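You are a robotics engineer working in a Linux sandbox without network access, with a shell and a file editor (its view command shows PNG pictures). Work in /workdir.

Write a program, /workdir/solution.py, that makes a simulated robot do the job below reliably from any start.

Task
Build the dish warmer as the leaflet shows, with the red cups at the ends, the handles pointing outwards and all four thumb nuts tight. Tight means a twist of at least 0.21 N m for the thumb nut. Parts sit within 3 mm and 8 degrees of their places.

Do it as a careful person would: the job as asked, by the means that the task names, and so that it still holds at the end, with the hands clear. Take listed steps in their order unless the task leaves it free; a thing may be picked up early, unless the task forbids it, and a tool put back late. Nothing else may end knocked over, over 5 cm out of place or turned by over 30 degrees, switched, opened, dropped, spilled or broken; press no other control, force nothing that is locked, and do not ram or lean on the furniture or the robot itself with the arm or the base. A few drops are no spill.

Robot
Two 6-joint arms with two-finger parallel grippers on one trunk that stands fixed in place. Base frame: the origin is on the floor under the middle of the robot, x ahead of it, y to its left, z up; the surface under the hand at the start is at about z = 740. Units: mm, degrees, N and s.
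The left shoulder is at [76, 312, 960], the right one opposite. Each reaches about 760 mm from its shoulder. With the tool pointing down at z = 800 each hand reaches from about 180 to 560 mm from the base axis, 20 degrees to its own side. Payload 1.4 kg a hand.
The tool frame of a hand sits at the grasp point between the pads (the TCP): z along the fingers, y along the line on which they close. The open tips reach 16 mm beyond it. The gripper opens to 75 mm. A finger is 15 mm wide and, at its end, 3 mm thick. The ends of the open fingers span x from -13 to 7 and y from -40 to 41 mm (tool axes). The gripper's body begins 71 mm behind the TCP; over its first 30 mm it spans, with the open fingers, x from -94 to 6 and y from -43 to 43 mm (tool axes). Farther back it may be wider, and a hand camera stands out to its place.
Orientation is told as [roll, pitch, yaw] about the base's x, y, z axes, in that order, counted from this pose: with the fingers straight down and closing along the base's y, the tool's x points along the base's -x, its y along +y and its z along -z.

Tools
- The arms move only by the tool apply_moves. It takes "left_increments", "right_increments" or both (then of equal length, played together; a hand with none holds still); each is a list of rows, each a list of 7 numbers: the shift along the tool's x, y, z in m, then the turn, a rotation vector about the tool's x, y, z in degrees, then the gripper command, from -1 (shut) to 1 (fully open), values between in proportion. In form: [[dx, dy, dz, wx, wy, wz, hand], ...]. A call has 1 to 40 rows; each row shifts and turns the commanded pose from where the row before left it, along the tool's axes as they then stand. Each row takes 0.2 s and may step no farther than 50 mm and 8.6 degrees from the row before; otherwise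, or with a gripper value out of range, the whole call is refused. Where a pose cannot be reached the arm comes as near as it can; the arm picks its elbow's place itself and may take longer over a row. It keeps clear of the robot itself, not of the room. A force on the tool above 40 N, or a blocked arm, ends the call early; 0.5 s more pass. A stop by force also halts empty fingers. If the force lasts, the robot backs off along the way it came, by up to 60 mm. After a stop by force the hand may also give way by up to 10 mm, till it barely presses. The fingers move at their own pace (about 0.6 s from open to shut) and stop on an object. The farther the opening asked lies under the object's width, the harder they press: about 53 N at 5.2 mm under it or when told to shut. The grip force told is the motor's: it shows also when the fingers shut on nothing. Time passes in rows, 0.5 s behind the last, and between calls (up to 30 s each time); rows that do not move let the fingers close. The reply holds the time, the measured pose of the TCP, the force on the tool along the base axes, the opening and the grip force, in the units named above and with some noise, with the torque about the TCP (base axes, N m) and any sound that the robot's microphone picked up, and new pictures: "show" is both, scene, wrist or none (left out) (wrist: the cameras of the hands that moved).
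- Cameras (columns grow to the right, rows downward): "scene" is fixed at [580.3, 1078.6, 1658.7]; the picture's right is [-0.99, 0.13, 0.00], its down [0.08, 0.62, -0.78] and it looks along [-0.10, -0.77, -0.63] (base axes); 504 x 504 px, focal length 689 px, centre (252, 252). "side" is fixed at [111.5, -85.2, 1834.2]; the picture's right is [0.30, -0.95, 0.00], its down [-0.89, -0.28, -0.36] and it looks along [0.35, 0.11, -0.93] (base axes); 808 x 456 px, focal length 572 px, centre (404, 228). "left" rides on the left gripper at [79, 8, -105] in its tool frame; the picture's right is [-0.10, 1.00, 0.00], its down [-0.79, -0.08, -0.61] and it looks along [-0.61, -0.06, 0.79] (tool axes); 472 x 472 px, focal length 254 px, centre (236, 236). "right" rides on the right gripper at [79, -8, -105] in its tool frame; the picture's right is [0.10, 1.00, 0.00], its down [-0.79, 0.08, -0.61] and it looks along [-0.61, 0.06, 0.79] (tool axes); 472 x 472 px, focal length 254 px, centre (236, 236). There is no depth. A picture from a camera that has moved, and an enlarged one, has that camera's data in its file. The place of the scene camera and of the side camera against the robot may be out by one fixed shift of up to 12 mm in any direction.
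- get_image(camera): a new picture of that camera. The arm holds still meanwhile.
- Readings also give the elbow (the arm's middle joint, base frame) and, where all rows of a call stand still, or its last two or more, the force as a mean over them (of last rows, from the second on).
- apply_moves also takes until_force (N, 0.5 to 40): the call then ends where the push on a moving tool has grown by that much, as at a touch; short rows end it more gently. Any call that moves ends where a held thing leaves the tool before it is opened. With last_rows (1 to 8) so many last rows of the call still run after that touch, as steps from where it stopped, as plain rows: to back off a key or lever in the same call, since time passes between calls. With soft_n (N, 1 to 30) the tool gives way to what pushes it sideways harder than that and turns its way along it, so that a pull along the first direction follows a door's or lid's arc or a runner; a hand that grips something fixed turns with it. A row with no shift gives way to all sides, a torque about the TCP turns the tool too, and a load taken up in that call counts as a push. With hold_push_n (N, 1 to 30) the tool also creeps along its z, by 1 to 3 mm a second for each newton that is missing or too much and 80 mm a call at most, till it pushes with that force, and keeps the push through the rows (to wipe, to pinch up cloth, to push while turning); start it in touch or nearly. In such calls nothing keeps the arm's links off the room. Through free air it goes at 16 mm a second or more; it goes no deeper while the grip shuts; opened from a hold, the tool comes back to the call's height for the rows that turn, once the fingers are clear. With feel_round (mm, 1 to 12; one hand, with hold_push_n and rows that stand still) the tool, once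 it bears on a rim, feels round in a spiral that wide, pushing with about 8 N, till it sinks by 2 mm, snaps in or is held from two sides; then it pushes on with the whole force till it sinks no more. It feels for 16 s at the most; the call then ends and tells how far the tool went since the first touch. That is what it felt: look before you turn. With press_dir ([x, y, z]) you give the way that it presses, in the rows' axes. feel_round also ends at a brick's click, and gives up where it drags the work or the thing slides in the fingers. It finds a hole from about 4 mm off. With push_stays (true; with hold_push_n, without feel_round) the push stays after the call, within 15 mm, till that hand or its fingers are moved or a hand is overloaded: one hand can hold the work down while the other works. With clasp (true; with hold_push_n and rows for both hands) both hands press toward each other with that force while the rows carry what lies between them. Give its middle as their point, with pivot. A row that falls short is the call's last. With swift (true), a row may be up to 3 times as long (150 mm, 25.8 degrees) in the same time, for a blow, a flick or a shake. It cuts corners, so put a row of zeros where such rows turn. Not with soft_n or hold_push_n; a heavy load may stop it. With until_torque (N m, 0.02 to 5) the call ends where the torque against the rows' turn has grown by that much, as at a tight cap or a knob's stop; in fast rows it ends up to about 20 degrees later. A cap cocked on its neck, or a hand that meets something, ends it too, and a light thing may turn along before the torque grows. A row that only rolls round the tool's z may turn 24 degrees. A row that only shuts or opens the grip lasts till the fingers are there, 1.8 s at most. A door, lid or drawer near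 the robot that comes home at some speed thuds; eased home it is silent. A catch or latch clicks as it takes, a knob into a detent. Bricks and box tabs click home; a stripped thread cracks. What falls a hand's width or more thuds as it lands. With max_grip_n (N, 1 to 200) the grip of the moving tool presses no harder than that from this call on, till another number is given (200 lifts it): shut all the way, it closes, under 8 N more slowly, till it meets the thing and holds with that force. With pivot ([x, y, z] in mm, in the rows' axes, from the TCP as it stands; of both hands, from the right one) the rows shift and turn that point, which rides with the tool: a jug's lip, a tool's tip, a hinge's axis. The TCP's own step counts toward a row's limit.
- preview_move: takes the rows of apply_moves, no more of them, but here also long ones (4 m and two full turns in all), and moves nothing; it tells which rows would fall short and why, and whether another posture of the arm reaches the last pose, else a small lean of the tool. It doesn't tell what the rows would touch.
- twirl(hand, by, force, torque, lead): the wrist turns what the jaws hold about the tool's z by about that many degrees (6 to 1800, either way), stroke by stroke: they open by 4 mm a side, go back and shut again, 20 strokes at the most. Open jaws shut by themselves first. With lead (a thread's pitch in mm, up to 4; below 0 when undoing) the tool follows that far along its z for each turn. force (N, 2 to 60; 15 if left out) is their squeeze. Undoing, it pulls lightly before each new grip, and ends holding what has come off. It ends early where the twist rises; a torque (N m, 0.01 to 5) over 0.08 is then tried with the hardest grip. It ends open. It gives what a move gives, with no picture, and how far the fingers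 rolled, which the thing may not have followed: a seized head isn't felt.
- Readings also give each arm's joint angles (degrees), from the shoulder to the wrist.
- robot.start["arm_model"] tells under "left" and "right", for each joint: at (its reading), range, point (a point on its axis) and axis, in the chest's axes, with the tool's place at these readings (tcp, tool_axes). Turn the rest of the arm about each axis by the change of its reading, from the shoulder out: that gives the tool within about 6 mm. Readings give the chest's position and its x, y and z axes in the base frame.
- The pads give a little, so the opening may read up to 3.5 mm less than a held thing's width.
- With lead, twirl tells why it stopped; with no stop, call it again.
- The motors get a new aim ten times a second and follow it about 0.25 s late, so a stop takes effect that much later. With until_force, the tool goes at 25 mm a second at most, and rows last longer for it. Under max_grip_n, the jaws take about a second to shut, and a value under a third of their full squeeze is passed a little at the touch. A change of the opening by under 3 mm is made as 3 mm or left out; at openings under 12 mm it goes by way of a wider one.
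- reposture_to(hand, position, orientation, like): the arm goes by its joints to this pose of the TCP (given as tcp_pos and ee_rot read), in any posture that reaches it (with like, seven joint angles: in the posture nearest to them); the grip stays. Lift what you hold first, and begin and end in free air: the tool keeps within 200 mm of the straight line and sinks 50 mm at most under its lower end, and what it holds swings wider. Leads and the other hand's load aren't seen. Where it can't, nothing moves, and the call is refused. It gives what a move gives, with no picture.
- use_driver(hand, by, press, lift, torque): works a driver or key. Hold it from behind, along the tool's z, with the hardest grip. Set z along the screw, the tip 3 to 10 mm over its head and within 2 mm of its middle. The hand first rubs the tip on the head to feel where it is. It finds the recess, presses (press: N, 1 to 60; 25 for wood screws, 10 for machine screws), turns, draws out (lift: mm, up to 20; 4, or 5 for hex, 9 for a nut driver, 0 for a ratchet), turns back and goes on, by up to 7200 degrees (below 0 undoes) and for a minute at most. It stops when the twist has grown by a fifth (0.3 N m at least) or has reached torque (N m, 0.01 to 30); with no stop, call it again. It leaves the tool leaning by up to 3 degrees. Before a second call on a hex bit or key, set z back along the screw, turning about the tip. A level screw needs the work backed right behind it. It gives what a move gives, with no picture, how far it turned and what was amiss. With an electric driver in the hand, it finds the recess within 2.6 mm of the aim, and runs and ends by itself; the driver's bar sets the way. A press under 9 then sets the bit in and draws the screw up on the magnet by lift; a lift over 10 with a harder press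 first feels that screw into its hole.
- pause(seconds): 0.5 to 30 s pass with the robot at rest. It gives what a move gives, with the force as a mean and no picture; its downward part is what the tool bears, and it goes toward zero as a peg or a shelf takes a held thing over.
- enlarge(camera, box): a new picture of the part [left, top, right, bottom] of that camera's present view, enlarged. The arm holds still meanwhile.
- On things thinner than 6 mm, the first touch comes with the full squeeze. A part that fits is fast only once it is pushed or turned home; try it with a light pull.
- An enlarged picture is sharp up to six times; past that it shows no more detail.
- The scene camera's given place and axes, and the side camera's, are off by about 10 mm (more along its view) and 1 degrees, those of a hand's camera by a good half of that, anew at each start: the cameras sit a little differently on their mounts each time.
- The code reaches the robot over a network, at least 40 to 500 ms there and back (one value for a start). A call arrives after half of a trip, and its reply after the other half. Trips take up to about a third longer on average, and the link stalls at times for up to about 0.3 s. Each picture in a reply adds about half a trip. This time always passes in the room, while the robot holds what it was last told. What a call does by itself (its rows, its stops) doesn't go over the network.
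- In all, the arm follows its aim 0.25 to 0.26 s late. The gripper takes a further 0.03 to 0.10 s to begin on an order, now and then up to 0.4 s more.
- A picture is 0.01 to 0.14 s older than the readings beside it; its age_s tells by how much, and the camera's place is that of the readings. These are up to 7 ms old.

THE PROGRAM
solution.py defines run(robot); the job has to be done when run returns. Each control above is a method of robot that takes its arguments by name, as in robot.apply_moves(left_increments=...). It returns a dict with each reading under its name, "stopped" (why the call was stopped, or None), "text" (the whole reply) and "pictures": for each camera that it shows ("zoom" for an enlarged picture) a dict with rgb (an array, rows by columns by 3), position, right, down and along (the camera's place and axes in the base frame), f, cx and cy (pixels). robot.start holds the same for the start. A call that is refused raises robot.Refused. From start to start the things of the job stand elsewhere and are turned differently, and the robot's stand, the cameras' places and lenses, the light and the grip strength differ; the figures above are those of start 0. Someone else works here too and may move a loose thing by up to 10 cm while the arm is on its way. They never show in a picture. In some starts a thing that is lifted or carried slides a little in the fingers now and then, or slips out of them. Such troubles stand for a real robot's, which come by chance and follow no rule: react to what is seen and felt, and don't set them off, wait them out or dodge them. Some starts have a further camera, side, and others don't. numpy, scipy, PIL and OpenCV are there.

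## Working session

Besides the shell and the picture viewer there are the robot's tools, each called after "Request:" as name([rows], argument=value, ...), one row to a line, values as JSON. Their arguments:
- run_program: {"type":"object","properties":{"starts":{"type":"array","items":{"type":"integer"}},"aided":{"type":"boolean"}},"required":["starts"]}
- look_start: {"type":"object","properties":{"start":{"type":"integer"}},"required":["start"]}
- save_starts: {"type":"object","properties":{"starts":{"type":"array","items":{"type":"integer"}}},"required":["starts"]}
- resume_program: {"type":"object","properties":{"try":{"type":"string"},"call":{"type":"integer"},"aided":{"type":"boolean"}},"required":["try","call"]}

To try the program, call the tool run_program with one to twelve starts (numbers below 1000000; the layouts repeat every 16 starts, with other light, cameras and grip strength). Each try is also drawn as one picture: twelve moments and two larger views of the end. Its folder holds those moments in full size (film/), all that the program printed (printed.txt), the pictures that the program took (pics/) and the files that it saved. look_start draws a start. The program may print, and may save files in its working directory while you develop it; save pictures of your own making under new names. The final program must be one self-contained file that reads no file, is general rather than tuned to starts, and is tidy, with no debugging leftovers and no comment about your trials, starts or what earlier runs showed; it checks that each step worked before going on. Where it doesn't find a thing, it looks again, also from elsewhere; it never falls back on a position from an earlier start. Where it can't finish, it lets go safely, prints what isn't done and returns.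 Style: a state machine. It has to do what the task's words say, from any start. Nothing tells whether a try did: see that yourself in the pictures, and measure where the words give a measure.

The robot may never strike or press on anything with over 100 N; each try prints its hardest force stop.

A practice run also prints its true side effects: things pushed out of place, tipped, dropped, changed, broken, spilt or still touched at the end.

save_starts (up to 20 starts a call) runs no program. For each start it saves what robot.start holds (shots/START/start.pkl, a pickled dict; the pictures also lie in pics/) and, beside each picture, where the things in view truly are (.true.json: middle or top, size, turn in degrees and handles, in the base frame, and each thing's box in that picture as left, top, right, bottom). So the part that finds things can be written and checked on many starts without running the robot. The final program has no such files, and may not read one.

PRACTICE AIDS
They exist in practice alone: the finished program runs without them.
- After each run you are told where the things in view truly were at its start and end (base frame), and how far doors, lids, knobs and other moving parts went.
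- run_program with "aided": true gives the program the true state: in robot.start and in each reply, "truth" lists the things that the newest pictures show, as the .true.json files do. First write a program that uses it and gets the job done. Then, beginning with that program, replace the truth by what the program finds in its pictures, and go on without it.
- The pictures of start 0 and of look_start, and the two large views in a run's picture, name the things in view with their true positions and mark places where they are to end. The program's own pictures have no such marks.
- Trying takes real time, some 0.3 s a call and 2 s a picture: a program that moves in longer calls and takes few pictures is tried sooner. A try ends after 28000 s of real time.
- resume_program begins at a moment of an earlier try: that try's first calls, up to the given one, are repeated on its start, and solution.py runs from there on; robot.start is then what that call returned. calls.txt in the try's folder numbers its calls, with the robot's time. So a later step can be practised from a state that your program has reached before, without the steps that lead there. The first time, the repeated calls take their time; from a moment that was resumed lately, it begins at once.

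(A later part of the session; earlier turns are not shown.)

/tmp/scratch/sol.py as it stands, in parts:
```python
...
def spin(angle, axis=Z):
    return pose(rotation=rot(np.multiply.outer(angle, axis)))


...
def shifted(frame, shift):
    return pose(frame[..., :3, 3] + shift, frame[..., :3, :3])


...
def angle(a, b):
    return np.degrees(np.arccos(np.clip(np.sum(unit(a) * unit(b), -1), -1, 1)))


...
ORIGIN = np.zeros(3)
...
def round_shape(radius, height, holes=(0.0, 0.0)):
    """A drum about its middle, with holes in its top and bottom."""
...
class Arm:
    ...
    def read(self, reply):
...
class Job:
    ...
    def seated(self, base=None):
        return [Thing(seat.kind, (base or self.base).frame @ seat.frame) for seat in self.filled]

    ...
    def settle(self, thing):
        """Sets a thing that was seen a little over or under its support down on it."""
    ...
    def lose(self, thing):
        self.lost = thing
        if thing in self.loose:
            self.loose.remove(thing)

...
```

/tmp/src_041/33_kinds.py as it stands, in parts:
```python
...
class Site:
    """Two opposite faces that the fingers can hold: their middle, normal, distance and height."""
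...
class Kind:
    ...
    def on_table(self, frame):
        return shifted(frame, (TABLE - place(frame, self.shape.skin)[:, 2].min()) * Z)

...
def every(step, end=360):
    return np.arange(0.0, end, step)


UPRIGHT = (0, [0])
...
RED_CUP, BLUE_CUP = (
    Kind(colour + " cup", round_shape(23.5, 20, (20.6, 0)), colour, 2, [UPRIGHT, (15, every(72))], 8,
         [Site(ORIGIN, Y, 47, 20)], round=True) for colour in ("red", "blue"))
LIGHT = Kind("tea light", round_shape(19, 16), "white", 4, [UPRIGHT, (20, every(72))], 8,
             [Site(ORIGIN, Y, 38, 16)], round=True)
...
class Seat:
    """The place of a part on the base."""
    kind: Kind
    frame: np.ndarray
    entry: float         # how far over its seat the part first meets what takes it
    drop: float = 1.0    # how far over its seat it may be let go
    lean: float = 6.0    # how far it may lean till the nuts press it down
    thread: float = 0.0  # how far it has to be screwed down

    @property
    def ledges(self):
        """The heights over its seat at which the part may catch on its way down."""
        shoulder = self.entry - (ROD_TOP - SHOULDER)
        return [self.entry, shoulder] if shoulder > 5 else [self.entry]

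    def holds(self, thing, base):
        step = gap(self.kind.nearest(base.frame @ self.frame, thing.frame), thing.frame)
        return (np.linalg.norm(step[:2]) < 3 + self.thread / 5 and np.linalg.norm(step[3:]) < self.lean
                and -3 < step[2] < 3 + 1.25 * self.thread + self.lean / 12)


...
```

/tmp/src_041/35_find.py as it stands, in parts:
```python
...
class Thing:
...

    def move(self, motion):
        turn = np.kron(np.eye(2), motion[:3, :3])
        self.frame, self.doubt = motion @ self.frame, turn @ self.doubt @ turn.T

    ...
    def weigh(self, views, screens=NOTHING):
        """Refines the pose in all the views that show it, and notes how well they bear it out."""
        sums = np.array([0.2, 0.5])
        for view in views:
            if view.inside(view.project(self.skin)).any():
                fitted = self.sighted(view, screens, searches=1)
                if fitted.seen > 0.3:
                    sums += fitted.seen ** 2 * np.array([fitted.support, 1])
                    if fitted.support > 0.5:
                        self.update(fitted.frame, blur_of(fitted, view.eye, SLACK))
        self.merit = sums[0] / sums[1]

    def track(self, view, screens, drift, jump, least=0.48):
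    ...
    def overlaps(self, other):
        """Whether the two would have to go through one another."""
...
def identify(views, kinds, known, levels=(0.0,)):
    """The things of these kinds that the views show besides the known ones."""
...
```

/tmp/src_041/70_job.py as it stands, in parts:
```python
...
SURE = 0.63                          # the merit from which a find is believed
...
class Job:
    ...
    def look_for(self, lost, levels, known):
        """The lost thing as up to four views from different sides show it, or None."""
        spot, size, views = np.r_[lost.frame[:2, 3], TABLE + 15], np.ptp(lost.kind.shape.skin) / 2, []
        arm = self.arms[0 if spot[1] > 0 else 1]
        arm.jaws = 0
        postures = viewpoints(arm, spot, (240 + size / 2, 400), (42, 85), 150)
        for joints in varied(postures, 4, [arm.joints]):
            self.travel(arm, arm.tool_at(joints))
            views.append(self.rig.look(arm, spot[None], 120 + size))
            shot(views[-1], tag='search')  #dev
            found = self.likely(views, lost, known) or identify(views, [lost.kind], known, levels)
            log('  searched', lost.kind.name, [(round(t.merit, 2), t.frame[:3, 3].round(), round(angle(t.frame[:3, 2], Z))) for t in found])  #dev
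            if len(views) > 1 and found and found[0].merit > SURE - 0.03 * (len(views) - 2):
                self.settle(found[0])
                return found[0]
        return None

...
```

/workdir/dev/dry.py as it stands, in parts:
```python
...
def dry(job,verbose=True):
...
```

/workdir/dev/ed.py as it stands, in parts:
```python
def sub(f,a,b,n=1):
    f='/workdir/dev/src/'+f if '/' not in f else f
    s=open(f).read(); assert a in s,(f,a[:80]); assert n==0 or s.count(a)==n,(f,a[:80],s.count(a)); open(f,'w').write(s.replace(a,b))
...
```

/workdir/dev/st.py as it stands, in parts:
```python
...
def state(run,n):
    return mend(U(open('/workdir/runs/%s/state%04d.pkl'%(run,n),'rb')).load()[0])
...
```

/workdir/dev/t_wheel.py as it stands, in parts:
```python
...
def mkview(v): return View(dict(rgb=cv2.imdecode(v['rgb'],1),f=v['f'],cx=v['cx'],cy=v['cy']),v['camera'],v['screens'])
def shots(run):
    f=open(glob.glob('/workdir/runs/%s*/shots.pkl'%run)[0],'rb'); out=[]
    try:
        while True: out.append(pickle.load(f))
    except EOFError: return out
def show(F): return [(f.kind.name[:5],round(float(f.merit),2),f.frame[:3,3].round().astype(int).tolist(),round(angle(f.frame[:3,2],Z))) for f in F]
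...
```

```bash
cd /workdir; cat > /tmp/e.py <<'E'
exec(open('/workdir/dev/ed.py').read())
sub('33_kinds.py','''    Kind(colour + " cup", round_shape(23.5, 20, (20.6, 0)), colour, 2, [UPRIGHT, (15, every(72))], 8,
         [Site(ORIGIN, Y, 47, 20)], round=True) for colour in ("red", "blue"))''',
'''    Kind(colour + " cup", round_shape(23.5, 20, (20.6, 0)), colour, 2,
         [UPRIGHT, (15, every(72)), (90, every(20))], 8, [Site(ORIGIN, Y, 47, 20)], round=True)
    for colour in ("red", "blue"))''')
sub('35_find.py','''    def move(self, motion):''','''    @property
    def toppled(self):
        """Whether it lies on its side, as it only does after a mishap."""
        return angle(self.frame[:3, 2], Z) > max(self.kind.stands) + 60

    def move(self, motion):''')
sub('35_find.py','''        self.merit = sums[0] / sums[1]
''','''        self.merit = sums[0] / sums[1] - 0.08 * self.toppled
''')
E
python3 /tmp/e.py; cat > /tmp/t.py <<'E'
import sys; sys.argv=['x','--']
src=open('/workdir/dev/t_wheel.py').read().split('if not A:')[0]
exec(src)
exec(open('/workdir/dev/dry.py').read().split("st.py').read())")[1].split("if __name__")[0])
S=shots('041_start139'); job=state('041_start139',156)
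job.lose(job.lost); job.lost=None
for idx in ((52,53),(53,54),(52,53,54),(52,53,54,55)):
    V=[mkview(S[i]) for i in idx]; t=time.time()
    F=identify(V,[RED_CUP],[job.base,*job.seated(),*job.loose]); print(idx,time.time()-t,show(F),F and F[0].frame[:3,2])
job.settle(F[0]); job.loose+=F; print(F[0].frame)
print(dry(job))
E
python3 /tmp/t.py
```

```text
(52, 53) 0.20734238624572754 [('red c', 0.66, [390, 313, 763], 88)] [0.77 0.64 0.03]
(53, 54) 0.17408299446105957 [('red c', 0.7, [386, 312, 763], 89)] [-0.81 -0.59  0.01]
(52, 53, 54) 0.2718207836151123 [('red c', 0.67, [388, 312, 763], 88)] [0.77 0.63 0.03]
(52, 53, 54, 55) 0.3833920955657959 [('red c', 0.68, [388, 312, 763], 88)] [0.78 0.63 0.03]
[[ -0.63  -0.01   0.78 388.29]
 [  0.78   0.01   0.63 312.36]
 [ -0.01   1.     0.   763.5 ]
 [  0.     0.     0.     1.  ]]
(False, ['SETBACK the red cup cannot be reached (array([388., 312., 763.]), array([0.8, 0.6, 0. ]))'])
```

```bash
cd /workdir; cat > /tmp/e.py <<'E'
exec(open('/workdir/dev/ed.py').read())
sub('33_kinds.py','''[Site(ORIGIN, Y, 47, 20)], round=True)
    for''','''[Site(ORIGIN, Y, 47, 20)], round=True, stands=(0, 35))
    for''')
sub('35_find.py','''angle(self.frame[:3, 2], Z) > max(self.kind.stands) + 60''','''angle(self.frame[:3, 2], Z) > 60 and 90 not in self.kind.stands''')
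sub('35_find.py','''- 0.08 * self.toppled''','''- 0.06 * self.toppled''')
sub('70_job.py','''            if len(views) > 1 and found and found[0].merit > SURE - 0.03 * (len(views) - 2):
''','''            if (found and len(views) >= (4 if found[0].toppled else 2)
                    and found[0].merit > SURE - 0.03 * (len(views) - 2)):
''')
E
python3 /tmp/e.py; cat >> /tmp/t.py <<'E'
for k in range(12):
    job=state('041_start139',156); job.lose(job.lost); job.lost=None
    rng=np.random.default_rng(k); p=[(388,312),(300,250),(400,-160),(480,100),(330,420),(300,-300)][k%6]
    c=Thing(RED_CUP,RED_CUP.on_table(shifted(spin(rng.uniform(0,360))@spin(90,X),[*p,0])),None,.8)
    if any(c.overlaps(o) for o in job.loose+[job.base]): print('overlap'); continue
    job.loose.append(c); job.todo=job.todo[:1]; t=time.time(); print(p,c.frame[:3,2].round(1),dry(job),time.time()-t)
E
python3 /tmp/t.py
```

```text
(52, 53) 0.20061349868774414 [('red c', 0.68, [390, 313, 763], 88)] [0.77 0.64 0.03]
(53, 54) 0.1723778247833252 [('red c', 0.72, [386, 312, 763], 89)] [-0.81 -0.59  0.01]
(52, 53, 54) 0.29178428649902344 [('red c', 0.69, [388, 312, 763], 88)] [0.77 0.63 0.03]
(52, 53, 54, 55) 0.37353992462158203 [('red c', 0.7, [388, 312, 763], 88)] [0.78 0.63 0.03]
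[[ -0.63  -0.01   0.78 388.29]
 [  0.78   0.01   0.63 312.36]
 [ -0.01   1.     0.   763.5 ]
 [  0.     0.     0.     1.  ]]
(True, ['red cup l 0.21 15/42 relay', 'tea light l 0.26 22/22', 'tea light l 0.32 37/38', 'snuffer r 0.57 15/0 relay', 'snuffer r 0.41 37/52', 'pillar l 0.26 38/53', 'pillar l 0.59 15/15 relay', 'grid inf', 'HAUL grid x2 0.58 (575,-60,89) h8', 'grid 0.34'])Traceback (most recent call last):
  File "/tmp/t.py", line 17, in <module>
    job.loose.append(c); job.todo=job.todo[:1]; t=time.time(); print(p,c.frame[:3,2].round(1),dry(job),time.time()-t)
                                                                                              ~~~^^^^^
  File "<string>", line 13, in dry
IndexError: list index out of range
```

```bash
cd /workdir; sed -i 's/job.todo=job.todo\[:1\]; t=time.time()/DEV["stop"]=4; t=time.time()/' /tmp/t.py; sed -i 's/^print(dry(job))//' /tmp/t.py; python3 /tmp/t.py | tail -12
```

```text
(388, 312) [-0.8  0.7  0. ] (True, ['red cup l 0.41 40/43 relay']) 2.660264015197754
(300, 250) [-0.1  1.   0. ] (True, []) 0.19333791732788086
overlap
(480, 100) [ 0.5 -0.9  0. ] (True, ['red cup r 0.34 40/52']) 0.2307887077331543
(330, 420) [-0.4 -0.9  0. ] (True, ['red cup l 0.42 47/53']) 0.36449098587036133
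(300, -300) [-0.9 -0.3  0. ] (True, ['red cup r 0.45 33/42 relay']) 1.5772459506988525
(388, 312) [-0.2  1.   0. ] (True, []) 0.20419836044311523
(300, 250) [-0.7  0.7  0. ] (True, ['red cup l 0.34 37/39 relay']) 2.67350172996521
overlap
(480, 100) [-0.7 -0.7  0. ] (True, ['red cup r 0.21 37/20 relay']) 1.5207998752593994
(330, 420) [-0.3 -1.   0. ] (True, ['red cup l 0.37 40/53']) 0.35158681869506836
(300, -300) [ 0.7 -0.7  0. ] (True, []) 0.19646096229553223
```

```bash
cd /workdir; grep -nE "SETBACK" runs/041_start*/log.txt | cut -c1-150; grep -n -B9 "do not get down" runs/041_start140/log.txt | cut -c1-210 | head -60
```

```text
runs/041_start119/log.txt:1238:SETBACK the fingers have missed the thumb nut
runs/041_start129/log.txt:241:SETBACK the red cup is not where it was
runs/041_start129/log.txt:712:SETBACK the pillar does not go into its seat
runs/041_start130/log.txt:375:SETBACK an arm has not got where it was sent
runs/041_start130/log.txt:379:SETBACK no tea light is in sight
runs/041_start130/log.txt:830:SETBACK the fingers do not get down round the handle
runs/041_start131/log.txt:727:SETBACK the base is not where it was
runs/041_start132/log.txt:183:SETBACK the blue cup is not where it was
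runs/041_start133/log.txt:159:SETBACK the fingers have missed the blue cup
runs/041_start134/log.txt:498:SETBACK an arm has not got where it was sent
runs/041_start134/log.txt:501:SETBACK stopped in row 8 (left hand): the force on the tool passed its limit at 40 N (the readings are from after the st
runs/041_start134/log.txt:673:SETBACK stopped in row 8 (left hand): the force on the tool passed its limit at 40 N (the readings are from after the st
runs/041_start134/log.txt:688:SETBACK stopped in row 6 (left hand): the force on the tool passed its limit at 40 N (the readings are from after the st
runs/041_start134/log.txt:712:SETBACK stopped in row 4 (left hand): the force on the tool passed its limit at 40 N (the readings are from after the st
runs/041_start134/log.txt:822:SETBACK the grid has slipped out of the hand
runs/041_start134/log.txt:827:SETBACK stopped in row 6 (left hand): the force on the tool passed its limit at 40 N (the readings are from after the st
runs/041_start136/log.txt:195:SETBACK the blue cup is not where it was
runs/041_start136/log.txt:325:SETBACK the tea light is not where it was
runs/041_start139/log.txt:219:SETBACK the fingers have missed the red cup
runs/041_start139/log.txt:279:SETBACK no red cup is in sight
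runs/041_start139/log.txt:301:SETBACK the red cup is not where it was
runs/041_start139/log.txt:360:SETBACK no red cup is in sight
runs/041_start139/log.txt:419:SETBACK no red cup is in sight
runs/041_start139/log.txt:438:SETBACK the red cup cannot be reached
runs/041_start139/log.txt:496:SETBACK no red cup is in sight
runs/041_start139/log.txt:515:SETBACK the red cup cannot be reached
runs/041_start139/log.txt:573:SETBACK no red cup is in sight
runs/041_start140/log.txt:224:SETBACK the red cup is not where it was
runs/041_start140/log.txt:405:SETBACK the fingers do not get down round the tea light
runs/041_start140/log.txt:426:SETBACK the fingers do not get down round the tea light
runs/041_start140/log.txt:447:SETBACK the fingers do not get down round the tea light
runs/041_start140/log.txt:779:SETBACK the pillar does not go into its seat
runs/041_start143/log.txt:106:SETBACK the red cup is not where it was
runs/041_start144/log.txt:249:SETBACK the blue cup does not go into its seat
runs/041_start144/log.txt:569:SETBACK the pillar cannot be made out in the hand
runs/041_start144/log.txt:637:SETBACK the pillar is not where it was
396-  plan tea light left 0.46 direct [717. 394. 748.] lean 45/45 put [316.  82. 792.]
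397-== PICK call 271 t 455.10 cpu 49.49
398-    left 14 free miss [ 2.2   3.57  7.18  0.14 -0.86  0.2 ] lead [ 0.06  1.75 -0.82  0.84  0.93 -0.89] F [-13.4, -1.1, 0.3] w 51.50
399-    track tea light sup 0.74 seen 1.00 ev 73 [ 4.17  2.02  3.36  0.44 -0.83  0.01] #120
400-    left 5 free miss [-2.09 -1.37 -1.57 -0.1   0.42 -0.05] lead [ 0.15  1.62  0.   -0.79  0.    0.05] F [-0.9, 0.0, 2.7] w 51.50
401-    left 2 touch miss [ 2.65  2.32  7.    0.06 -0.67  0.12] lead [-0.06  1.59 -0.37 -1.09  0.07 -0.01] F [-7.7, -0.6, 2.1] w 51.50
402-    left 2 touch miss [-1.68 -0.03 -4.05  0.18  0.45  0.13] lead [ 0.18 -0.68  0.48 -0.73  0.56 -0.04] F [12.5, 1.9, -1.0] w 51.50
403-    left 2 touch miss [ 2.76  2.39  9.11  0.15 -0.96  0.09] lead [-0.06  0.38 -1.19  0.96 -0.81 -0.07] F [-8.8, -0.9, 0.0] w 51.50
404-    left 3 touch miss [-1.73  0.43 -4.27  0.08  0.34  0.39] lead [ 0.22  1.17  0.21 -0.44  0.49 -0.6 ] F [3.8, 0.7, 1.3] w 51.50
405:SETBACK the fingers do not get down round the tea light
--
417-  plan tea light left 0.82 relay [721. 395. 748.] lean 45/45 put [478. 173. 763.]
418-== PICK call 288 t 483.20 cpu 50.98
419-    left 15 free miss [-1.2  -1.77  1.17 -0.16  0.38 -0.12] lead [ 0.12  1.45 -0.91 -1.52  0.96  0.87] F [-12.4, -1.3, 1.2] w 52.40
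420-    track tea light sup 0.80 seen 1.00 ev 79 [ 0.97  0.    3.53  0.45 -0.9   0.  ] #123
421-    left 5 free miss [-2.36  0.3  -2.6   0.12  0.63 -0.17] lead [-0.21  1.31  0.47 -1.11  0.    0.51] F [-1.5, -0.7, 1.7] w 52.40
422-    left 2 touch miss [ 3.31 -0.19  4.73  0.19 -0.68 -0.11] lead [-0.07  1.26  0.64 -0.84 -0.04 -0.9 ] F [0.9, -1.0, 2.3] w 52.40
423-    left 2 touch miss [-0.8  -0.04 -2.01 -0.11 -0.02  0.07] lead [-0.22 -2.07 -0.04 -0.16  0.04 -0.69] F [15.8, 1.1, -3.6] w 52.40
424-    left 1 touch miss [ 2.28 -0.2   5.92  0.15 -0.89 -0.19] lead [-0.03  2.13 -1.86  1.57  0.09  0.67] F [-14.9, -1.3, 2.0] w 52.40
425-    left 2 touch miss [-2.6  -0.52 -1.5  -0.07  0.6   0.02] lead [-0.02  1.56 -0.68  0.36  0.83 -0.78] F [-9.6, -1.6, 1.7] w 52.40
426:SETBACK the fingers do not get down round the tea light
--
438-  plan tea light left 1.01 relay [720. 395. 748.] lean 45/45 put [476. 158. 763.]
439-== PICK call 305 t 510.40 cpu 53.20
440-    left 18 free miss [-1.89 -0.89  1.62  0.06  0.24  0.1 ] lead [ 0.14  1.86 -1.69 -0.97  0.66  0.88] F [-13.2, -2.0, 0.4] w 52.40
441-    track tea light sup 0.71 seen 1.00 ev 71 [ 1.65 -1.11  3.31  0.6  -0.9  -0.  ] #126
442-    left 5 free miss [-5.59 -0.05 -4.88 -0.37  1.03  0.06] lead [ 0.36  1.91 -1.02 -0.69  0.2  -0.69] F [-14.3, -1.0, 1.9] w 52.40
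443-    left 2 touch miss [ 0.1   2.23  5.22  0.33 -0.25  0.08] lead [ 0.37  2.08 -1.56 -0.77  0.7   0.55] F [-13.6, -2.1, 2.0] w 52.40
444-    left 2 touch miss [ 3.83  2.16  8.16  0.03 -1.06  0.03] lead [ 0.43  1.71 -0.57 -0.62 -0.67 -0.82] F [-5.8, 1.1, 2.2] w 52.40
445-    left 3 touch miss [ 0.29  2.44 -0.89  0.21 -0.05  0.24] lead [ 0.39 -0.7   0.99 -0.71  0.66 -0.08] F [9.6, 2.0, 0.0] w 52.40
446-    left 1 touch miss [ 2.91  2.25  8.15  0.05 -0.96  0.23] lead [ 0.41 -1.54 -1.11  1.01 -0.85 -0.69] F [-0.6, 0.5, -3.1] w 52.40
447:SETBACK the fingers do not get down round the tea light
```

```bash
cd /workdir; cat dev/moves.py; cat > /tmp/t.py <<'E'
import pickle,glob,numpy as np
np.set_printoptions(precision=2,suppress=True,linewidth=200)
def moves(run):
    f=open(run+'/moves.pkl','rb'); out=[]
    try:
        while True: out.append(pickle.load(f))
    except EOFError: return out
for run in sorted(glob.glob('/workdir/runs/041_*')):
    M=moves(run)
    for h in ('left','right'):
        m=[x for x in M if x['hand']==h and x['free']]
        over=np.array([(x['joints']-x['path'][-1])*x['way'] for x in m]); way=np.array([x['way'] for x in m])
        o=[np.median(over[way[:,j]!=0,j]) for j in range(6)]; s=[np.std(over[way[:,j]!=0,j]) for j in range(6)]
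        print(run[-8:],h[0],len(m),np.array(o),np.array(s))
E
python3 /tmp/t.py
```

```text
import pickle,glob,numpy as np,sys
np.set_printoptions(precision=2,suppress=True,linewidth=200)
def moves(run):
    out=[]
    for p in sorted(glob.glob('/workdir/runs/%s*/moves.pkl'%run)):
        f=open(p,'rb')
        try:
            while True: out.append(dict(pickle.load(f),run=p.split('/')[-2]))
        except EOFError: pass
    return out
if len(sys.argv)>2:
    for m in moves(sys.argv[1])[-int(sys.argv[2]):]: print(m['hand'][0],len(m['path']),m['path'][-1].round(),m['way'],'miss',m['path'][-1]-m['joints'],'lead',m['command']-m['joints'])
    print(m['state'].T)
start119 l 143 [ 0.01 -0.04 -0.12 -0.15  0.29  0.1 ] [0.2  0.32 0.45 0.33 0.29 0.25]
start119 r 115 [-0.    0.02 -0.17 -0.13  0.09 -0.04] [0.24 0.25 0.35 0.35 0.25 0.25]
start129 l 146 [-0.11  0.03  0.03 -0.03  0.17  0.02] [0.28 0.35 0.59 0.43 0.25 0.31]
start129 r 115 [-0.12 -0.04 -0.09 -0.08  0.09 -0.06] [0.22 0.31 0.48 0.33 0.32 0.27]
start130 l 141 [ 0.08 -0.11 -0.06 -0.06  0.17 -0.03] [0.25 0.34 0.55 0.55 0.29 0.3 ]
start130 r 117 [-0.12  0.01 -0.02 -0.04  0.2  -0.19] [0.23 0.36 0.56 0.39 0.27 0.26]
start131 l 138 [ 0.07  0.12 -0.14 -0.24  0.24  0.18] [0.19 0.31 0.45 0.45 0.26 0.23]
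start131 r 106 [-0.07  0.11 -0.14 -0.17  0.13  0.03] [0.21 0.28 0.39 0.32 0.27 0.24]
start132 l 136 [ 0.09 -0.07 -0.02 -0.06  0.08  0.08] [0.22 0.29 0.42 0.45 0.29 0.21]
start132 r 115 [-0.11 -0.01 -0.11 -0.19  0.2   0.06] [0.21 0.32 0.53 0.37 0.27 0.3 ]
start133 l 151 [-0.1   0.08 -0.03  0.01  0.05 -0.04] [0.23 0.35 0.54 0.37 0.33 0.25]
start133 r 109 [ 0.   -0.02 -0.1  -0.02  0.1   0.08] [0.25 0.36 0.51 0.42 0.26 0.28]
start134 l 152 [ 0.03 -0.08 -0.2   0.06  0.11 -0.06] [0.26 0.51 0.82 0.81 0.39 0.23]
start134 r 131 [-0.06 -0.07 -0.19 -0.11  0.28  0.05] [0.29 0.42 0.62 0.49 0.38 0.28]
start136 l 143 [-0.04  0.07  0.02 -0.09  0.09 -0.11] [0.2  0.31 0.65 0.41 0.27 0.29]
start136 r 106 [-0.   -0.05  0.03 -0.01  0.2  -0.14] [0.2  0.27 0.39 0.38 0.31 0.25]
start139 l 91 [-0.01  0.   -0.05 -0.12  0.04  0.06] [0.28 0.34 0.55 0.4  0.26 0.25]
start139 r 96 [ 0.03  0.01 -0.05 -0.2   0.03 -0.15] [0.27 0.33 0.51 0.41 0.25 0.27]
start140 l 167 [-0.09 -0.05  0.03 -0.02  0.07 -0.06] [0.21 0.24 0.35 0.31 0.28 0.26]
start140 r 107 [-0.04  0.02  0.01  0.04  0.29 -0.04] [0.17 0.22 0.27 0.26 0.33 0.19]
start143 l 135 [-0.05 -0.02 -0.1  -0.25  0.16  0.06] [0.23 0.36 0.63 0.39 0.29 0.27]
start143 r 110 [-0.08  0.06 -0.03 -0.14  0.11 -0.12] [0.26 0.33 0.49 0.36 0.3  0.28]
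start144 l 146 [-0.01 -0.02 -0.09 -0.2   0.1  -0.09] [0.24 0.3  0.48 0.4  0.31 0.25]
start144 r 117 [-0.03 -0.03  0.02 -0.11  0.12  0.02] [0.23 0.28 0.41 0.32 0.28 0.23]
```

```bash
cd /workdir; cat > /tmp/t.py <<'E'
import sys; sys.argv=['x']
exec(open('/workdir/dev/moves.py').read())
M=moves('041_start140')
for m in M:
    if 272<=m['call']<=278 or 289<=m['call']<=296:
        print(m['call'],len(m['path']),m['path'][-1].round(),'step',m['path'][-1]-m['before'],m['way'].astype(int),'over',(m['joints']-m['path'][-1]),'lead',m['command']-m['joints'])
E
python3 /tmp/t.py
```

```text
273 14 [-7. 62. 53. 16. 89.  2.] step [-45.31  44.12 -68.04   2.91  29.07 -43.7 ] [-1  1 -1  1  1 -1] over [-0.3  -0.46 -0.28 -0.13 -0.06  0.09] lead [ 0.06  1.75 -0.82  0.84  0.93 -0.89]
275 5 [-7. 74. 41. 16. 89.  2.] step [  0.16  12.69 -12.37   0.55  -0.03   0.01] [ 1  1  1 -1  0  0] over [ 0.09 -0.28  0.7   0.02 -0.   -0.05] lead [ 0.15  1.62  0.   -0.79  0.    0.05]
276 2 [-7. 75. 41. 15. 89.  2.] step [-0.09  1.27 -0.37 -1.33  0.    0.05] [-1  1 -1 -1  0  0] over [-0.18 -0.26 -0.73  0.32 -0.07  0.01] lead [-0.06  1.59 -0.37 -1.09  0.07 -0.01]
277 2 [-7. 75. 42. 14. 89.  2.] step [ 0.26  0.03  1.85 -1.21  0.13 -0.07] [ 1  0  1 -1  1  0] over [ 0.06  0.24  0.22 -0.04  0.31  0.04] lead [ 0.18 -0.68  0.48 -0.73  0.56 -0.04]
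278 2 [-7. 75. 41. 15. 89.  2.] step [-0.08 -0.03 -1.29  0.9  -0.32 -0.02] [-1  0 -1  1 -1  0] over [-0.18 -0.82  0.09 -0.25 -0.06  0.07] lead [-0.06  0.38 -1.19  0.96 -0.81 -0.07]
290 15 [-6. 64. 51. 17. 92. -1.] step [ 30.01   8.31   2.12 -39.62  49.57  65.51] [ 1  1 -1 -1  1  1] over [ 0.12 -0.15 -0.19  0.75 -0.09 -0.07] lead [ 0.12  1.45 -0.91 -1.52  0.96  0.87]
292 5 [-6. 75. 40. 16. 92. -1.] step [ -0.23  11.34 -10.49  -1.25   0.01   0.15] [-1  1  1 -1  0  1] over [-0.03  0.02  0.23  0.34 -0.    0.29] lead [-0.21  1.31  0.47 -1.11  0.    0.51]
293 2 [-6. 76. 40. 15. 92. -1.] step [ 0.04  0.97  0.08 -1.64  0.   -0.29] [ 0  1  0 -1  0 -1] over [ 0.07  0.07 -0.84  0.07  0.04  0.1 ] lead [-0.07  1.26  0.64 -0.84 -0.04 -0.9 ]
294 2 [-6. 76. 42. 14. 92. -1.] step [-0.09 -0.46  2.09 -0.93 -0.06 -0.08] [-1 -1  1 -1  0 -1] over [-0.02 -0.13  0.74 -0.61 -0.04 -0.11] lead [-0.22 -2.07 -0.04 -0.16  0.04 -0.69]
295 1 [-6. 76. 41. 15. 92. -1.] step [ 0.04  0.34 -1.53  1.19  0.05  0.1 ] [ 0  1 -1  1  0  1] over [ 0.03 -0.8   0.76 -0.86 -0.09  0.13] lead [-0.03  2.13 -1.86  1.57  0.09  0.67]
296 2 [-6. 76. 42. 14. 92. -1.] step [-0.04  0.71 -0.06  0.25  0.08 -0.12] [ 0  1  0  1  1 -1] over [ 0.02 -0.23  0.48  0.35  0.04 -0.02] lead [-0.02  1.56 -0.68  0.36  0.83 -0.78]
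```

```bash
cd /workdir; cat > /tmp/t.py <<'E'
import sys; sys.argv=['x']
exec(open('/workdir/dev/moves.py').read())
M=moves('041_')+moves('040_')+moves('039_')
rows=[]
for m in M:
    j3=m['path'][-1][2]
    if j3<40 and m['free']: rows.append((j3,abs(m['joints']-m['path'][-1])[1:4].max(),m['run'],m['call'],m['path'][-1].round(),m['joints']-m['path'][-1]))
rows.sort(key=lambda r:r[0])
for lo,hi in ((0,27),(27,28),(28,29),(29,31),(31,34),(34,40)):
    r=[x[1] for x in rows if lo<=x[0]<hi]; print(lo,hi,len(r),r and np.percentile(r,[50,90,100]))
for r in rows[:25]: print(round(r[0],1),r[2],r[3],r[4],r[5])
E
python3 /tmp/t.py; grep -v "track\|in hand" runs/041_start134/log.txt | sed -n '/plan snuffer/,$p' | grep -n -B4 "SETBACK" | cut -c1-200 | head -60
```

```text
0 27 5 [2.59 4.13 4.71]
27 28 1 [6.24 6.24 6.24]
28 29 1 [2.51 2.51 2.51]
29 31 9 [2.   2.83 4.29]
31 34 16 [1.62 2.75 5.74]
34 40 23 [0.5  1.81 2.9 ]
26.0 039_start102 411 [ 22.  78.  26.  50.  97. -19.] [ 0.22 -1.84  0.71 -0.46 -0.51  0.27]
26.0 041_start130 237 [  52.   69.   26.   79.   88. -103.] [-0.06 -0.39 -1.31 -4.71  0.03  0.08]
26.0 041_start134 433 [ 22.  78.  26.  50.  97. -19.] [ 0.   -1.29  2.38 -2.02 -0.26  0.23]
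26.0 041_start134 455 [ 22.  78.  26.  50.  97. -19.] [ 0.22 -1.41  2.59 -1.53 -0.36  0.18]
26.0 041_start134 477 [ 22.  78.  26.  50.  97. -19.] [ 0.19 -1.97  3.26 -1.95 -0.31  0.13]
27.4 041_start134 314 [-31.  74.  27.  82.  46. 101.] [ 0.19  0.6  -0.85 -6.24  0.07 -0.01]
28.4 040_start121 262 [ -17.   78.   28.   62.   87. -101.] [-0.19 -0.98  2.51 -0.5   0.12 -0.18]
29.0 041_start144 376 [57. 57. 29. 82. 62. 69.] [ 0.03 -1.22  1.58 -1.   -0.01  0.01]
29.5 041_start134 412 [ 23.  70.  29.  55.  98. -20.] [ 0.38 -0.92  2.23 -2.47  0.12  0.07]
29.5 041_start134 428 [ 23.  70.  29.  55.  98. -20.] [-0.14 -0.97  1.35 -2.15 -0.06  0.11]
29.9 041_start143 439 [  4.  69.  30.  84. 103.  96.] [ 0.    1.   -2.   -0.11  0.1  -0.06]
30.0 039_start102 330 [-32.  72.  30.  82.  46. 101.] [ 0.01  0.64 -0.97 -4.29  0.26  0.34]
30.2 040_start121 267 [ -17.   71.   30.   67.   87. -102.] [-0.09 -0.72  1.87 -0.87  0.12 -0.23]
30.3 040_start117 475 [  70.   66.   30.   76.  111. -112.] [ 0.27  1.34 -1.83  1.02 -0.31  0.15]
30.3 041_start134 533 [ 22.  77.  30.  39.  99. -17.] [-0.02 -1.27  2.26 -0.44 -0.59  0.12]
30.7 041_start133 496 [  70.   65.   31.   76.  111. -112.] [ 0.29  0.27  0.87 -0.37 -0.42  0.18]
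31.2 040_start117 496 [  71.   65.   31.   76.  111. -112.] [-0.11  2.39 -5.74  2.75 -0.01 -0.04]
31.8 041_start134 450 [ 23.  69.  32.  54.  98. -20.] [ 0.32 -0.68  1.74 -1.74 -0.01 -0.11]
31.8 041_start134 509 [ 22.  69.  32.  52.  96. -19.] [-0.01  1.49 -1.7   1.62  0.06 -0.05]
32.0 039_start99 526 [  70.   64.   32.   76.  110. -111.] [-0.04  0.15  0.18  0.06 -0.48  0.  ]
32.0 041_start134 472 [ 23.  69.  32.  54.  98. -20.] [ 0.52 -0.92  2.68 -1.79  0.02 -0.09]
32.1 041_start130 231 [  52.   70.   32.   74.   89. -103.] [-0.11 -0.65  1.33 -0.62  0.03  0.05]
32.4 039_start100 409 [ 33.  68.  32.  55.  99. -27.] [ 0.18 -0.87  2.05 -0.81  0.01 -0.12]
32.6 041_start143 409 [ 22.  76.  33.  46. 101. -17.] [ 0.21 -1.1   2.43 -0.25 -0.2   0.18]
32.8 039_start99 536 [  71.   64.   33.   75.  111. -111.] [-0.04 -0.33  0.63 -0.51 -0.08 -0.11]
56-    left 2 touch miss [-2.54  0.09  4.28  0.21  0.26 -0.08] lead [ 0.07  2.37 -2.11  0.46 -1.2   0.64] F [-7.7, -5.6, 2.3] w 33.90
57-    left 2 touch miss [ 1.82  1.81  1.52  0.66 -0.48  0.04] lead [ 0.22  1.82 -1.56  0.07 -1.17 -0.65] F [-11.3, -7.4, 2.8] w 33.90
58-    gripped [17.5] 20
59-    left 6 free miss [22.25 12.83 -2.54  3.63 -5.38 -0.23] lead [-0.43  0.73 -0.25  6.95  0.8   0.81] F [-10.1, -10.2, -0.9] w 17.50
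60:SETBACK an arm has not got where it was sent
61-== RECOVER call 314 t 642.20 cpu 49.79
62-    !! apply_moves stopped in row 8 (left hand): the force on the tool passed its limit at 40 N (the readings are from after the stop); the commanded pose is now the measured one | left joints allo
63:SETBACK stopped in row 8 (left hand): the force on the tool passed its limit at 40 N (the readings are from after the stop); the commanded pose is now the measured one
--
167-    right 12 free miss [-0.5   1.37  0.05  0.35 -0.28  0.06] lead [-0.18 -0.67 -1.37  0.75 -0.43  0.92] F [1.1, -0.4, -3.3] w 28.60
168-    left 14 free miss [ 2.28 -4.53 -0.73 -0.28 -1.12 -0.42] lead [-0.14  2.24 -3.33  1.7   0.75 -0.87] F [-13.8, 5.7, -1.2] w 35.70
169-    right 12 free miss [-1.89  2.84 -5.45 -0.26  0.43  0.05] lead [-0.16  0.77 -1.29 -0.57  0.6   0.53] F [-9.6, -1.9, 0.2] w 35.60
170-    !! apply_moves stopped in row 8 (left hand): the force on the tool passed its limit at 40 N (the readings are from after the stop); the commanded pose is now the measured one | left joints all
171:SETBACK stopped in row 8 (left hand): the force on the tool passed its limit at 40 N (the readings are from after the stop); the commanded pose is now the measured one
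--
180-    right 12 free miss [-1.98 -1.48 -0.33 -0.19  0.34  0.18] lead [ 0.32  1.52 -1.58 -0.88  0.87  1.09] F [-11.9, -2.6, -0.2] w 35.60
181-    left 5 free miss [ 2.14 -1.44  1.87 -0.46 -0.8  -0.32] lead [-0.24  2.63 -3.48  1.25 -0.61  0.57] F [-2.9, 0.4, 1.6] w 35.70
182-    right 5 free miss [-0.55  0.21  2.9   0.17 -0.39 -0.32] lead [-0.26  2.22 -0.51 -0.09 -0.06  0.45] F [0.4, 0.5, 2.6] w 35.60
183-    !! apply_moves stopped in row 6 (left hand): the force on the tool passed its limit at 40 N (the readings are from after the stop); the commanded pose is now the measured one | left joints all
184:SETBACK stopped in row 6 (left hand): the force on the tool passed its limit at 40 N (the readings are from after the stop); the commanded pose is now the measured one
--
202-    right 12 free miss [ 2.42  0.78  1.77 -0.28  0.44  0.22] lead [ 0.17 -0.23  2.26 -3.09  0.77  1.  ] F [-11.5, -2.5, 1.0] w 36.00
203-    left 5 free miss [-1.15 -2.96  1.36 -0.36 -0.21 -0.52] lead [-0.46  2.75 -3.69  0.76 -0.51  0.62] F [-12.5, 4.2, 1.2] w 35.70
204-    right 5 free miss [0.06 2.87 2.75 0.26 0.02 0.43] lead [-0.44  1.37  1.2  -1.3  -0.54 -0.68] F [0.1, 1.3, 3.2] w 36.00
205-    !! apply_moves stopped in row 4 (left hand): the force on the tool passed its limit at 40 N (the readings are from after the stop); the commanded pose is now the measured one | left joints all
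206:SETBACK stopped in row 4 (left hand): the force on the tool passed its limit at 40 N (the readings are from after the stop); the commanded pose is now the measured one
--
268-    offset [ 0.94  1.66 26.37] tilt 1.40
269-    offset [-0.1   1.53 32.92] tilt 1.11
270-    stuck 35.60 [ 0.08  0.69 33.39] trim [ 3.54 -1.17  0.  ]
271-    !! apply_moves stopped in row 5 (right hand): the held thing left the tool; the commanded pose is now the measured one | left joints allow a turn about the tool's z of: [160.0, -80.0] right jo
272:SETBACK the grid has slipped out of the hand
273-== RECOVER call 505 t 1051.40 cpu 62.03
274-    left 34 touch miss [ 0.48 -0.17  3.42  0.31  0.59 -1.03] lead [-0.22  0.05  3.12 -3.21 -0.52 -0.23] F [0.4, -0.9, 1.9] w 21.70
275-    left 5 free miss [-3.21  1.45 -6.75  0.52  1.31  0.08] lead [ 0.01 -0.17  0.6  -0.91 -0.06  0.05] F [-6.3, 2.3, -0.9] w 31.60
276-    !! apply_moves stopped in row 6 (left hand): the force on the tool passed its limit at 40 N (the readings are from after the stop); the commanded pose is now the measured one | left joints all
277:SETBACK stopped in row 6 (left hand): the force on the tool passed its limit at 40 N (the readings are from after the stop); the commanded pose is now the measured one
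```

```bash
cd /workdir; sed -n 640,714p runs/041_start129/log.txt | grep -v "track\|in hand" | cut -c1-190; echo ------; sed -n 700,781p runs/041_start140/log.txt | grep -v "in hand" | cut -c1-170
```

```text
    left 2 touch miss [-0.25  0.05  2.46 -0.09  0.25  0.01] lead [ 0.27  1.55 -0.83 -1.58 -0.8   0.84] F [-8.4, 0.1, 2.7] w 33.70
    left 1 touch miss [-0.46  0.79  0.96 -0.08  0.16  0.11] lead [ 0.1   1.42  0.77 -1.15  0.04  0.05] F [0.5, 0.5, 2.9] w 33.70
    gripped [17.3] 20
    left 6 free miss [ 1.3   0.18 -0.56  0.    0.    0.  ] lead [ 0.01 -2.2   1.15  0.58  0.01 -0.01] F [8.3, 1.0, -2.1] w 17.30
== FIT call 395 t 691.10 cpu 52.25
    left 23 free miss [ 0.9   0.64 -1.74  0.54 -0.41  0.13] lead [ 0.24  1.21 -1.1   0.69 -1.55 -0.7 ] F [-7.0, 5.9, -1.1] w 17.30
    offset [  6.18   5.05 115.04] tilt 173.91
    lowest 2
    left 3 free miss [ 2.17  1.49  1.33  0.   -0.02  0.43] lead [ 0.55  1.5  -1.28  0.73  0.85 -0.64] F [-7.9, 6.4, -1.0] w 17.30
    offset [-1.64 -0.26 99.87] tilt 179.29
    left 8 touch miss [-0.19 -1.83  4.27 -1.26  0.35 -0.05] lead [ 0.06  1.47  0.58 -0.31  0.27 -0.12] F [0.4, -0.6, 2.2] w 17.30
    offset [ 5.57 -4.12 86.  ] tilt 178.63
    stuck 90.60 [ 5.4  -4.04 87.82] trim [0. 0. 0.]
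    left 37 touch miss [-1.73 -6.5  12.8  -1.91  0.14 -0.38] lead [-0.16  1.67  0.21  0.24  2.33 -0.75] F [-7.9, 6.4, 2.3] w 17.30
    offset [ 4.96 -0.13 91.22] tilt 178.08
    stuck 90.60 [ 5.01 -0.15 90.79] trim [-3.78  2.83  0.  ]
    left 37 touch miss [-1.52 -5.38 14.6  -1.98 -0.04 -0.16] lead [-0.06  2.3  -0.48  0.57  2.26 -0.59] F [-8.9, 6.2, 2.0] w 17.30
    offset [ 2.62  1.55 91.39] tilt 177.53
    stuck 90.60 [ 2.67  1.53 90.84] trim [-5.    2.93  0.  ]
    left 47 touch miss [ 1.37 -0.86 -1.15  0.7  -0.63  0.26] lead [ 0.08  1.14 -0.65  0.67 -0.07 -0.25] F [-7.6, 6.3, -0.1] w 17.30
    offset [-4.66  4.98 72.61] tilt 178.93
    stuck 90.60 [-4.86  5.05 76.81] trim [-5.    1.86  0.  ]
    left 59 touch miss [ 0.26  4.25 -2.5   1.27  0.58  0.25] lead [ 0.52  0.99 -0.93 -0.55 -1.36 -0.84] F [-8.1, 8.6, -1.4] w 17.30
    offset [-10.34   0.61  76.43] tilt 178.80
    stuck 90.60 [-10.34   0.61  76.43] trim [-1.6  -1.68  0.  ]
    left 44 touch miss [-2.08 12.28 -4.63  3.52  2.16  0.4 ] lead [ 0.9   0.71 -0.63 -3.47 -1.79 -1.14] F [-8.8, 11.9, 0.9] w 17.30
    offset [-11.6   -6.38  67.56] tilt 175.79
    stuck 90.60 [-11.6   -6.38  67.56] trim [ 5.   -2.11  0.  ]
    left 64 touch miss [-6.08 13.15 -4.95  3.65  2.48  0.09] lead [ 0.66  1.11 -1.5  -3.36 -1.67 -1.22] F [-9.1, 11.8, 0.1] w 17.30
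    offset [-12.25  -6.66  65.24] tilt 175.58
    stuck 90.60 [-12.25  -6.66  65.24] trim [5.   2.36 0.  ]
    left 70 touch miss [-6.75 12.26 -4.46  3.84  2.67  0.1 ] lead [ 0.53  0.93 -1.04 -3.8  -1.68 -1.04] F [-9.3, 12.8, 0.2] w 17.30
    offset [-11.14  -4.83  71.61] tilt 175.29
    stuck 90.60 [-11.14  -4.83  71.61] trim [5. 5. 0.]
    left 61 touch miss [-7.99 13.08 -3.54  3.55  2.48  0.32] lead [ 0.5   1.88 -2.62 -2.63 -1.61 -0.74] F [-8.5, 12.0, 1.7] w 17.30
    offset [-11.71  -5.13  66.6 ] tilt 175.66
    stuck 90.60 [-11.71  -5.13  66.6 ] trim [5. 5. 0.]
SETBACK the pillar does not go into its seat
== RECOVER call 423 t 800.80 cpu 54.54
    left 6 touch miss [-1.77 -3.81 -5.65  0.06 -0.21 -0.19] lead [-0.77  0.82 -1.5   1.93  0.71  1.25] F [-8.3, 6.1, -1.9] w 17.30
------
== CHOOSE call 455 t 779.00 cpu 65.38
== CHOOSE call 455 t 779.00 cpu 65.38
  plan pillar left 0.10 direct [624. 285. 768.] lean 30/30 put [373. 142. 799.]
== PICK call 455 t 779.00 cpu 65.74
    left 32 free miss [ 4.45  1.06  2.71  0.71 -1.15 -0.09] lead [-0.33  1.28 -0.5  -0.13 -1.31 -0.88] F [-9.8, -3.0, -0.3] w 33.80
    track pillar sup 0.92 seen 1.00 ev 42 [ 2.19  1.13  2.69 -0.34  0.    0.  ] #198
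    left 5 free miss [ 1.03  2.48  3.01  0.27 -0.44  0.22] lead [ 0.43  1.78  0.45 -0.51 -1.05 -0.8 ] F [-0.1, 1.1, 2.7] w 33.80
    left 3 touch miss [ 1.38  2.41  3.49  0.34 -0.6   0.22] lead [ 0.41  1.92  0.27 -0.29 -1.1   0.02] F [-0.8, 0.7, 2.7] w 33.80
    left 2 touch miss [-0.49  2.94  1.98  0.19 -0.01  0.26] lead [ 0.51  1.73  0.41 -0.14 -1.06 -0.85] F [0.4, 1.8, 2.9] w 33.80
    gripped [17.5] 20
    left 6 free miss [-0.68 -1.7  -2.46  0.13 -0.   -0.17] lead [-0.43 -1.95 -1.88  1.38 -1.    0.8 ] F [1.8, -0.3, -3.1] w 17.50
    track pillar sup 0.98 seen 0.57 ev 43 [ 1.09 -1.61 -0.65  1.47  0.95 -0.  ] #199
== FIT call 464 t 797.40 cpu 65.88
    left 34 free miss [-3.23  3.61 -2.39  0.72  1.24  0.36] lead [ 0.43  0.71  0.6  -0.32  1.3   0.94] F [0.7, -1.5, 2.3] w 17.40
    track pillar sup 0.81 seen 0.65 ev 36 [ 0.01 -0.61  0.51 -1.    0.18  0.04] #200
    track base sup 0.64 seen 0.16 ev 77 [-1.08 -0.4  -2.17 -0.38  0.02 -0.72] #201
    offset [  6.43   3.46 114.38] tilt 2.59
    lowest 2
    left 3 free miss [ 0.09  0.03 -0.97 -0.65  0.21  0.12] lead [ 0.46  1.3   0.47 -0.33  1.45 -1.  ] F [0.7, 1.6, 2.3] w 17.40
    track pillar sup 0.87 seen 0.67 ev 39 [-0.02  0.02 -0.3  -0.05  0.04 -0.  ] #202
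    track base sup 0.77 seen 0.07 ev 122 [-0.44 -0.59 -0.68 -0.29  0.85  0.38] #203
    offset [-0.76 -0.29 98.17] tilt 0.40
    left 8 touch miss [ 3.18  1.83 11.73  0.74 -1.53 -0.27] lead [ 0.03  2.23  1.11 -1.8  -0.79 -0.12] F [-2.4, 0.5, 6.7] w 17.40
    track pillar sup 0.84 seen 0.72 ev 38 [ 0.02 -0.06 -0.39 -0.23 -0.04 -0.  ] #204
    track base sup 0.77 seen 0.06 ev 100 [ 1.15  0.61 -1.74  0.12  0.04  0.18] #205
    offset [ 1.47 -3.38 94.55] tilt 1.73
    stuck 90.60 [ 1.64 -3.26 91.78] trim [0. 0. 0.]
    left 34 touch miss [ 4.96  2.01 16.88  1.37 -2.5  -0.58] lead [-0.37 -0.06  1.3  -2.14 -1.95  0.67] F [2.0, -6.2, 5.1] w 17.40
    track pillar sup 0.81 seen 0.72 ev 36 [ 0.06  0.   -0.19 -0.07 -0.02 -0.  ] #206
    track base sup 0.78 seen 0.05 ev 89 [ 1.5   0.43 -0.21  0.16 -0.18  0.03] #207
    offset [ 1.44 -3.24 95.95] tilt 2.78
    stuck 90.60 [ 1.71 -3.14 92.2 ] trim [-1.15  2.28  0.  ]
    left 37 touch miss [ 5.59  0.81 18.25  1.55 -2.8  -0.72] lead [-0.53 -0.15  1.6  -2.35 -2.28  0.73] F [-0.2, -7.5, 5.2] w 17.40
    track pillar sup 0.83 seen 0.70 ev 38 [ 0.15  0.04 -0.08  0.05 -0.22 -0.  ] #208
    track base sup 0.80 seen 0.05 ev 93 [ 0.38  0.34 -0.5   0.21  0.02  0.19] #209
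    offset [-0.87 -3.21 95.44] tilt 3.19
    stuck 90.60 [-0.61 -3.14 92.05] trim [-2.34  4.48  0.  ]
    left 46 touch miss [ 7.04  1.41 20.25  1.71 -3.46 -0.79] lead [-0.48  0.11  1.44 -2.07 -2.89  0.63] F [1.2, -6.4, 5.1] w 17.40
    track pillar sup 0.88 seen 0.68 ev 39 [ 0.17  0.02  0.12  0.1  -0.23 -0.  ] #210
    track base sup 0.78 seen 0.04 ev 77 [-0.11 -0.27 -0.37  0.1   0.04  0.14] #211
    offset [ 0.64 -5.03 95.57] tilt 3.84
    stuck 90.60 [ 0.92 -5.   92.09] trim [-1.91  5.    0.  ]
    left 54 touch miss [ 7.12  0.91 16.33  1.27 -3.31 -0.35] lead [-0.37 -0.36  1.42 -1.5  -2.46  0.94] F [0.9, -5.7, 4.7] w 17.40
    track pillar sup 0.85 seen 0.73 ev 38 [ 0.16  0.01  0.01 -0.01 -0.24  0.  ] #212
    track base sup 0.78 seen 0.05 ev 89 [ 0.41  0.44 -0.41  0.23 -0.04  0.13] #213
    offset [-1.2  -4.45 95.48] tilt 3.52
    stuck 90.60 [-0.95 -4.41 92.06] trim [-2.56  5.    0.  ]
    left 39 touch miss [ 7.05 -0.26 21.77  1.78 -3.77 -1.13] lead [-0.76  0.25  1.49 -2.07 -3.18  0.53] F [-0.8, -6.5, 7.4] w 17.30
    track pillar sup 0.87 seen 0.70 ev 39 [ 0.13 -0.04  0.11 -0.08 -0.23 -0.  ] #214
    track base sup 0.76 seen 0.03 ev 60 [-2.08 -3.25  2.81 -0.3   0.21  0.26] #215
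    offset [ 1.88 -8.   94.44] tilt 4.09
    stuck 90.60 [ 1.88 -8.   94.44] trim [-1.89  5.    0.  ]
    left 57 touch miss [ 7.46  0.63 22.2   2.02 -3.93 -0.95] lead [-0.68  0.14  1.59 -2.28 -3.46  0.69] F [0.3, -6.5, 6.0] w 17.30
    track pillar sup 0.88 seen 0.68 ev 40 [ 0.13  0.09  0.11  0.13 -0.2   0.  ] #216
    track base sup 0.74 seen 0.04 ev 68 [-0.29  0.72  1.3   0.05 -0.37 -0.11] #217
    offset [-1.77 -5.91 92.89] tilt 4.23
    stuck 90.60 [-1.63 -5.91 91.29] trim [-3.21  5.    0.  ]
    left 62 touch miss [ 8.44 -0.41 16.72  1.3  -3.33 -0.47] lead [-0.35 -0.59  1.87 -1.64 -2.53  0.71] F [1.6, -6.8, 3.7] w 17.30
    track pillar sup 0.88 seen 0.73 ev 39 [ 0.09 -0.04  0.05 -0.11 -0.17  0.  ] #218
    track base sup 0.77 seen 0.04 ev 70 [ 0.16  0.13  1.42  0.07 -0.27 -0.01] #219
    offset [-1.63 -6.13 93.14] tilt 3.43
    stuck 90.60 [-1.5  -6.11 91.36] trim [-2.07  5.    0.  ]
    left 56 touch miss [ 8.45 -0.43 21.27  1.75 -4.12 -1.03] lead [-0.65  0.09  1.52 -1.68 -3.44  0.46] F [0.7, -6.0, 6.9] w 17.30
    track pillar sup 0.87 seen 0.64 ev 38 [ 0.13  0.13  0.09  0.2  -0.21  0.  ] #220
    track base sup 0.76 seen 0.04 ev 67 [ 0.03  0.74  0.69  0.03 -0.2  -0.02] #221
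    offset [-1.   -6.79 92.37] tilt 4.39
    stuck 90.60 [-0.89 -6.8  91.13] trim [-1.02  5.    0.  ]
SETBACK the pillar does not go into its seat
== RECOVER call 492 t 903.50 cpu 68.55
    left 6 touch miss [ 1.24  1.77 -2.78  0.05 -0.34  0.45] lead [ 0.51 -1.6  -1.6   1.46 -1.15 -0.55] F [1.3, -0.1, -4.1] w 17.30
```

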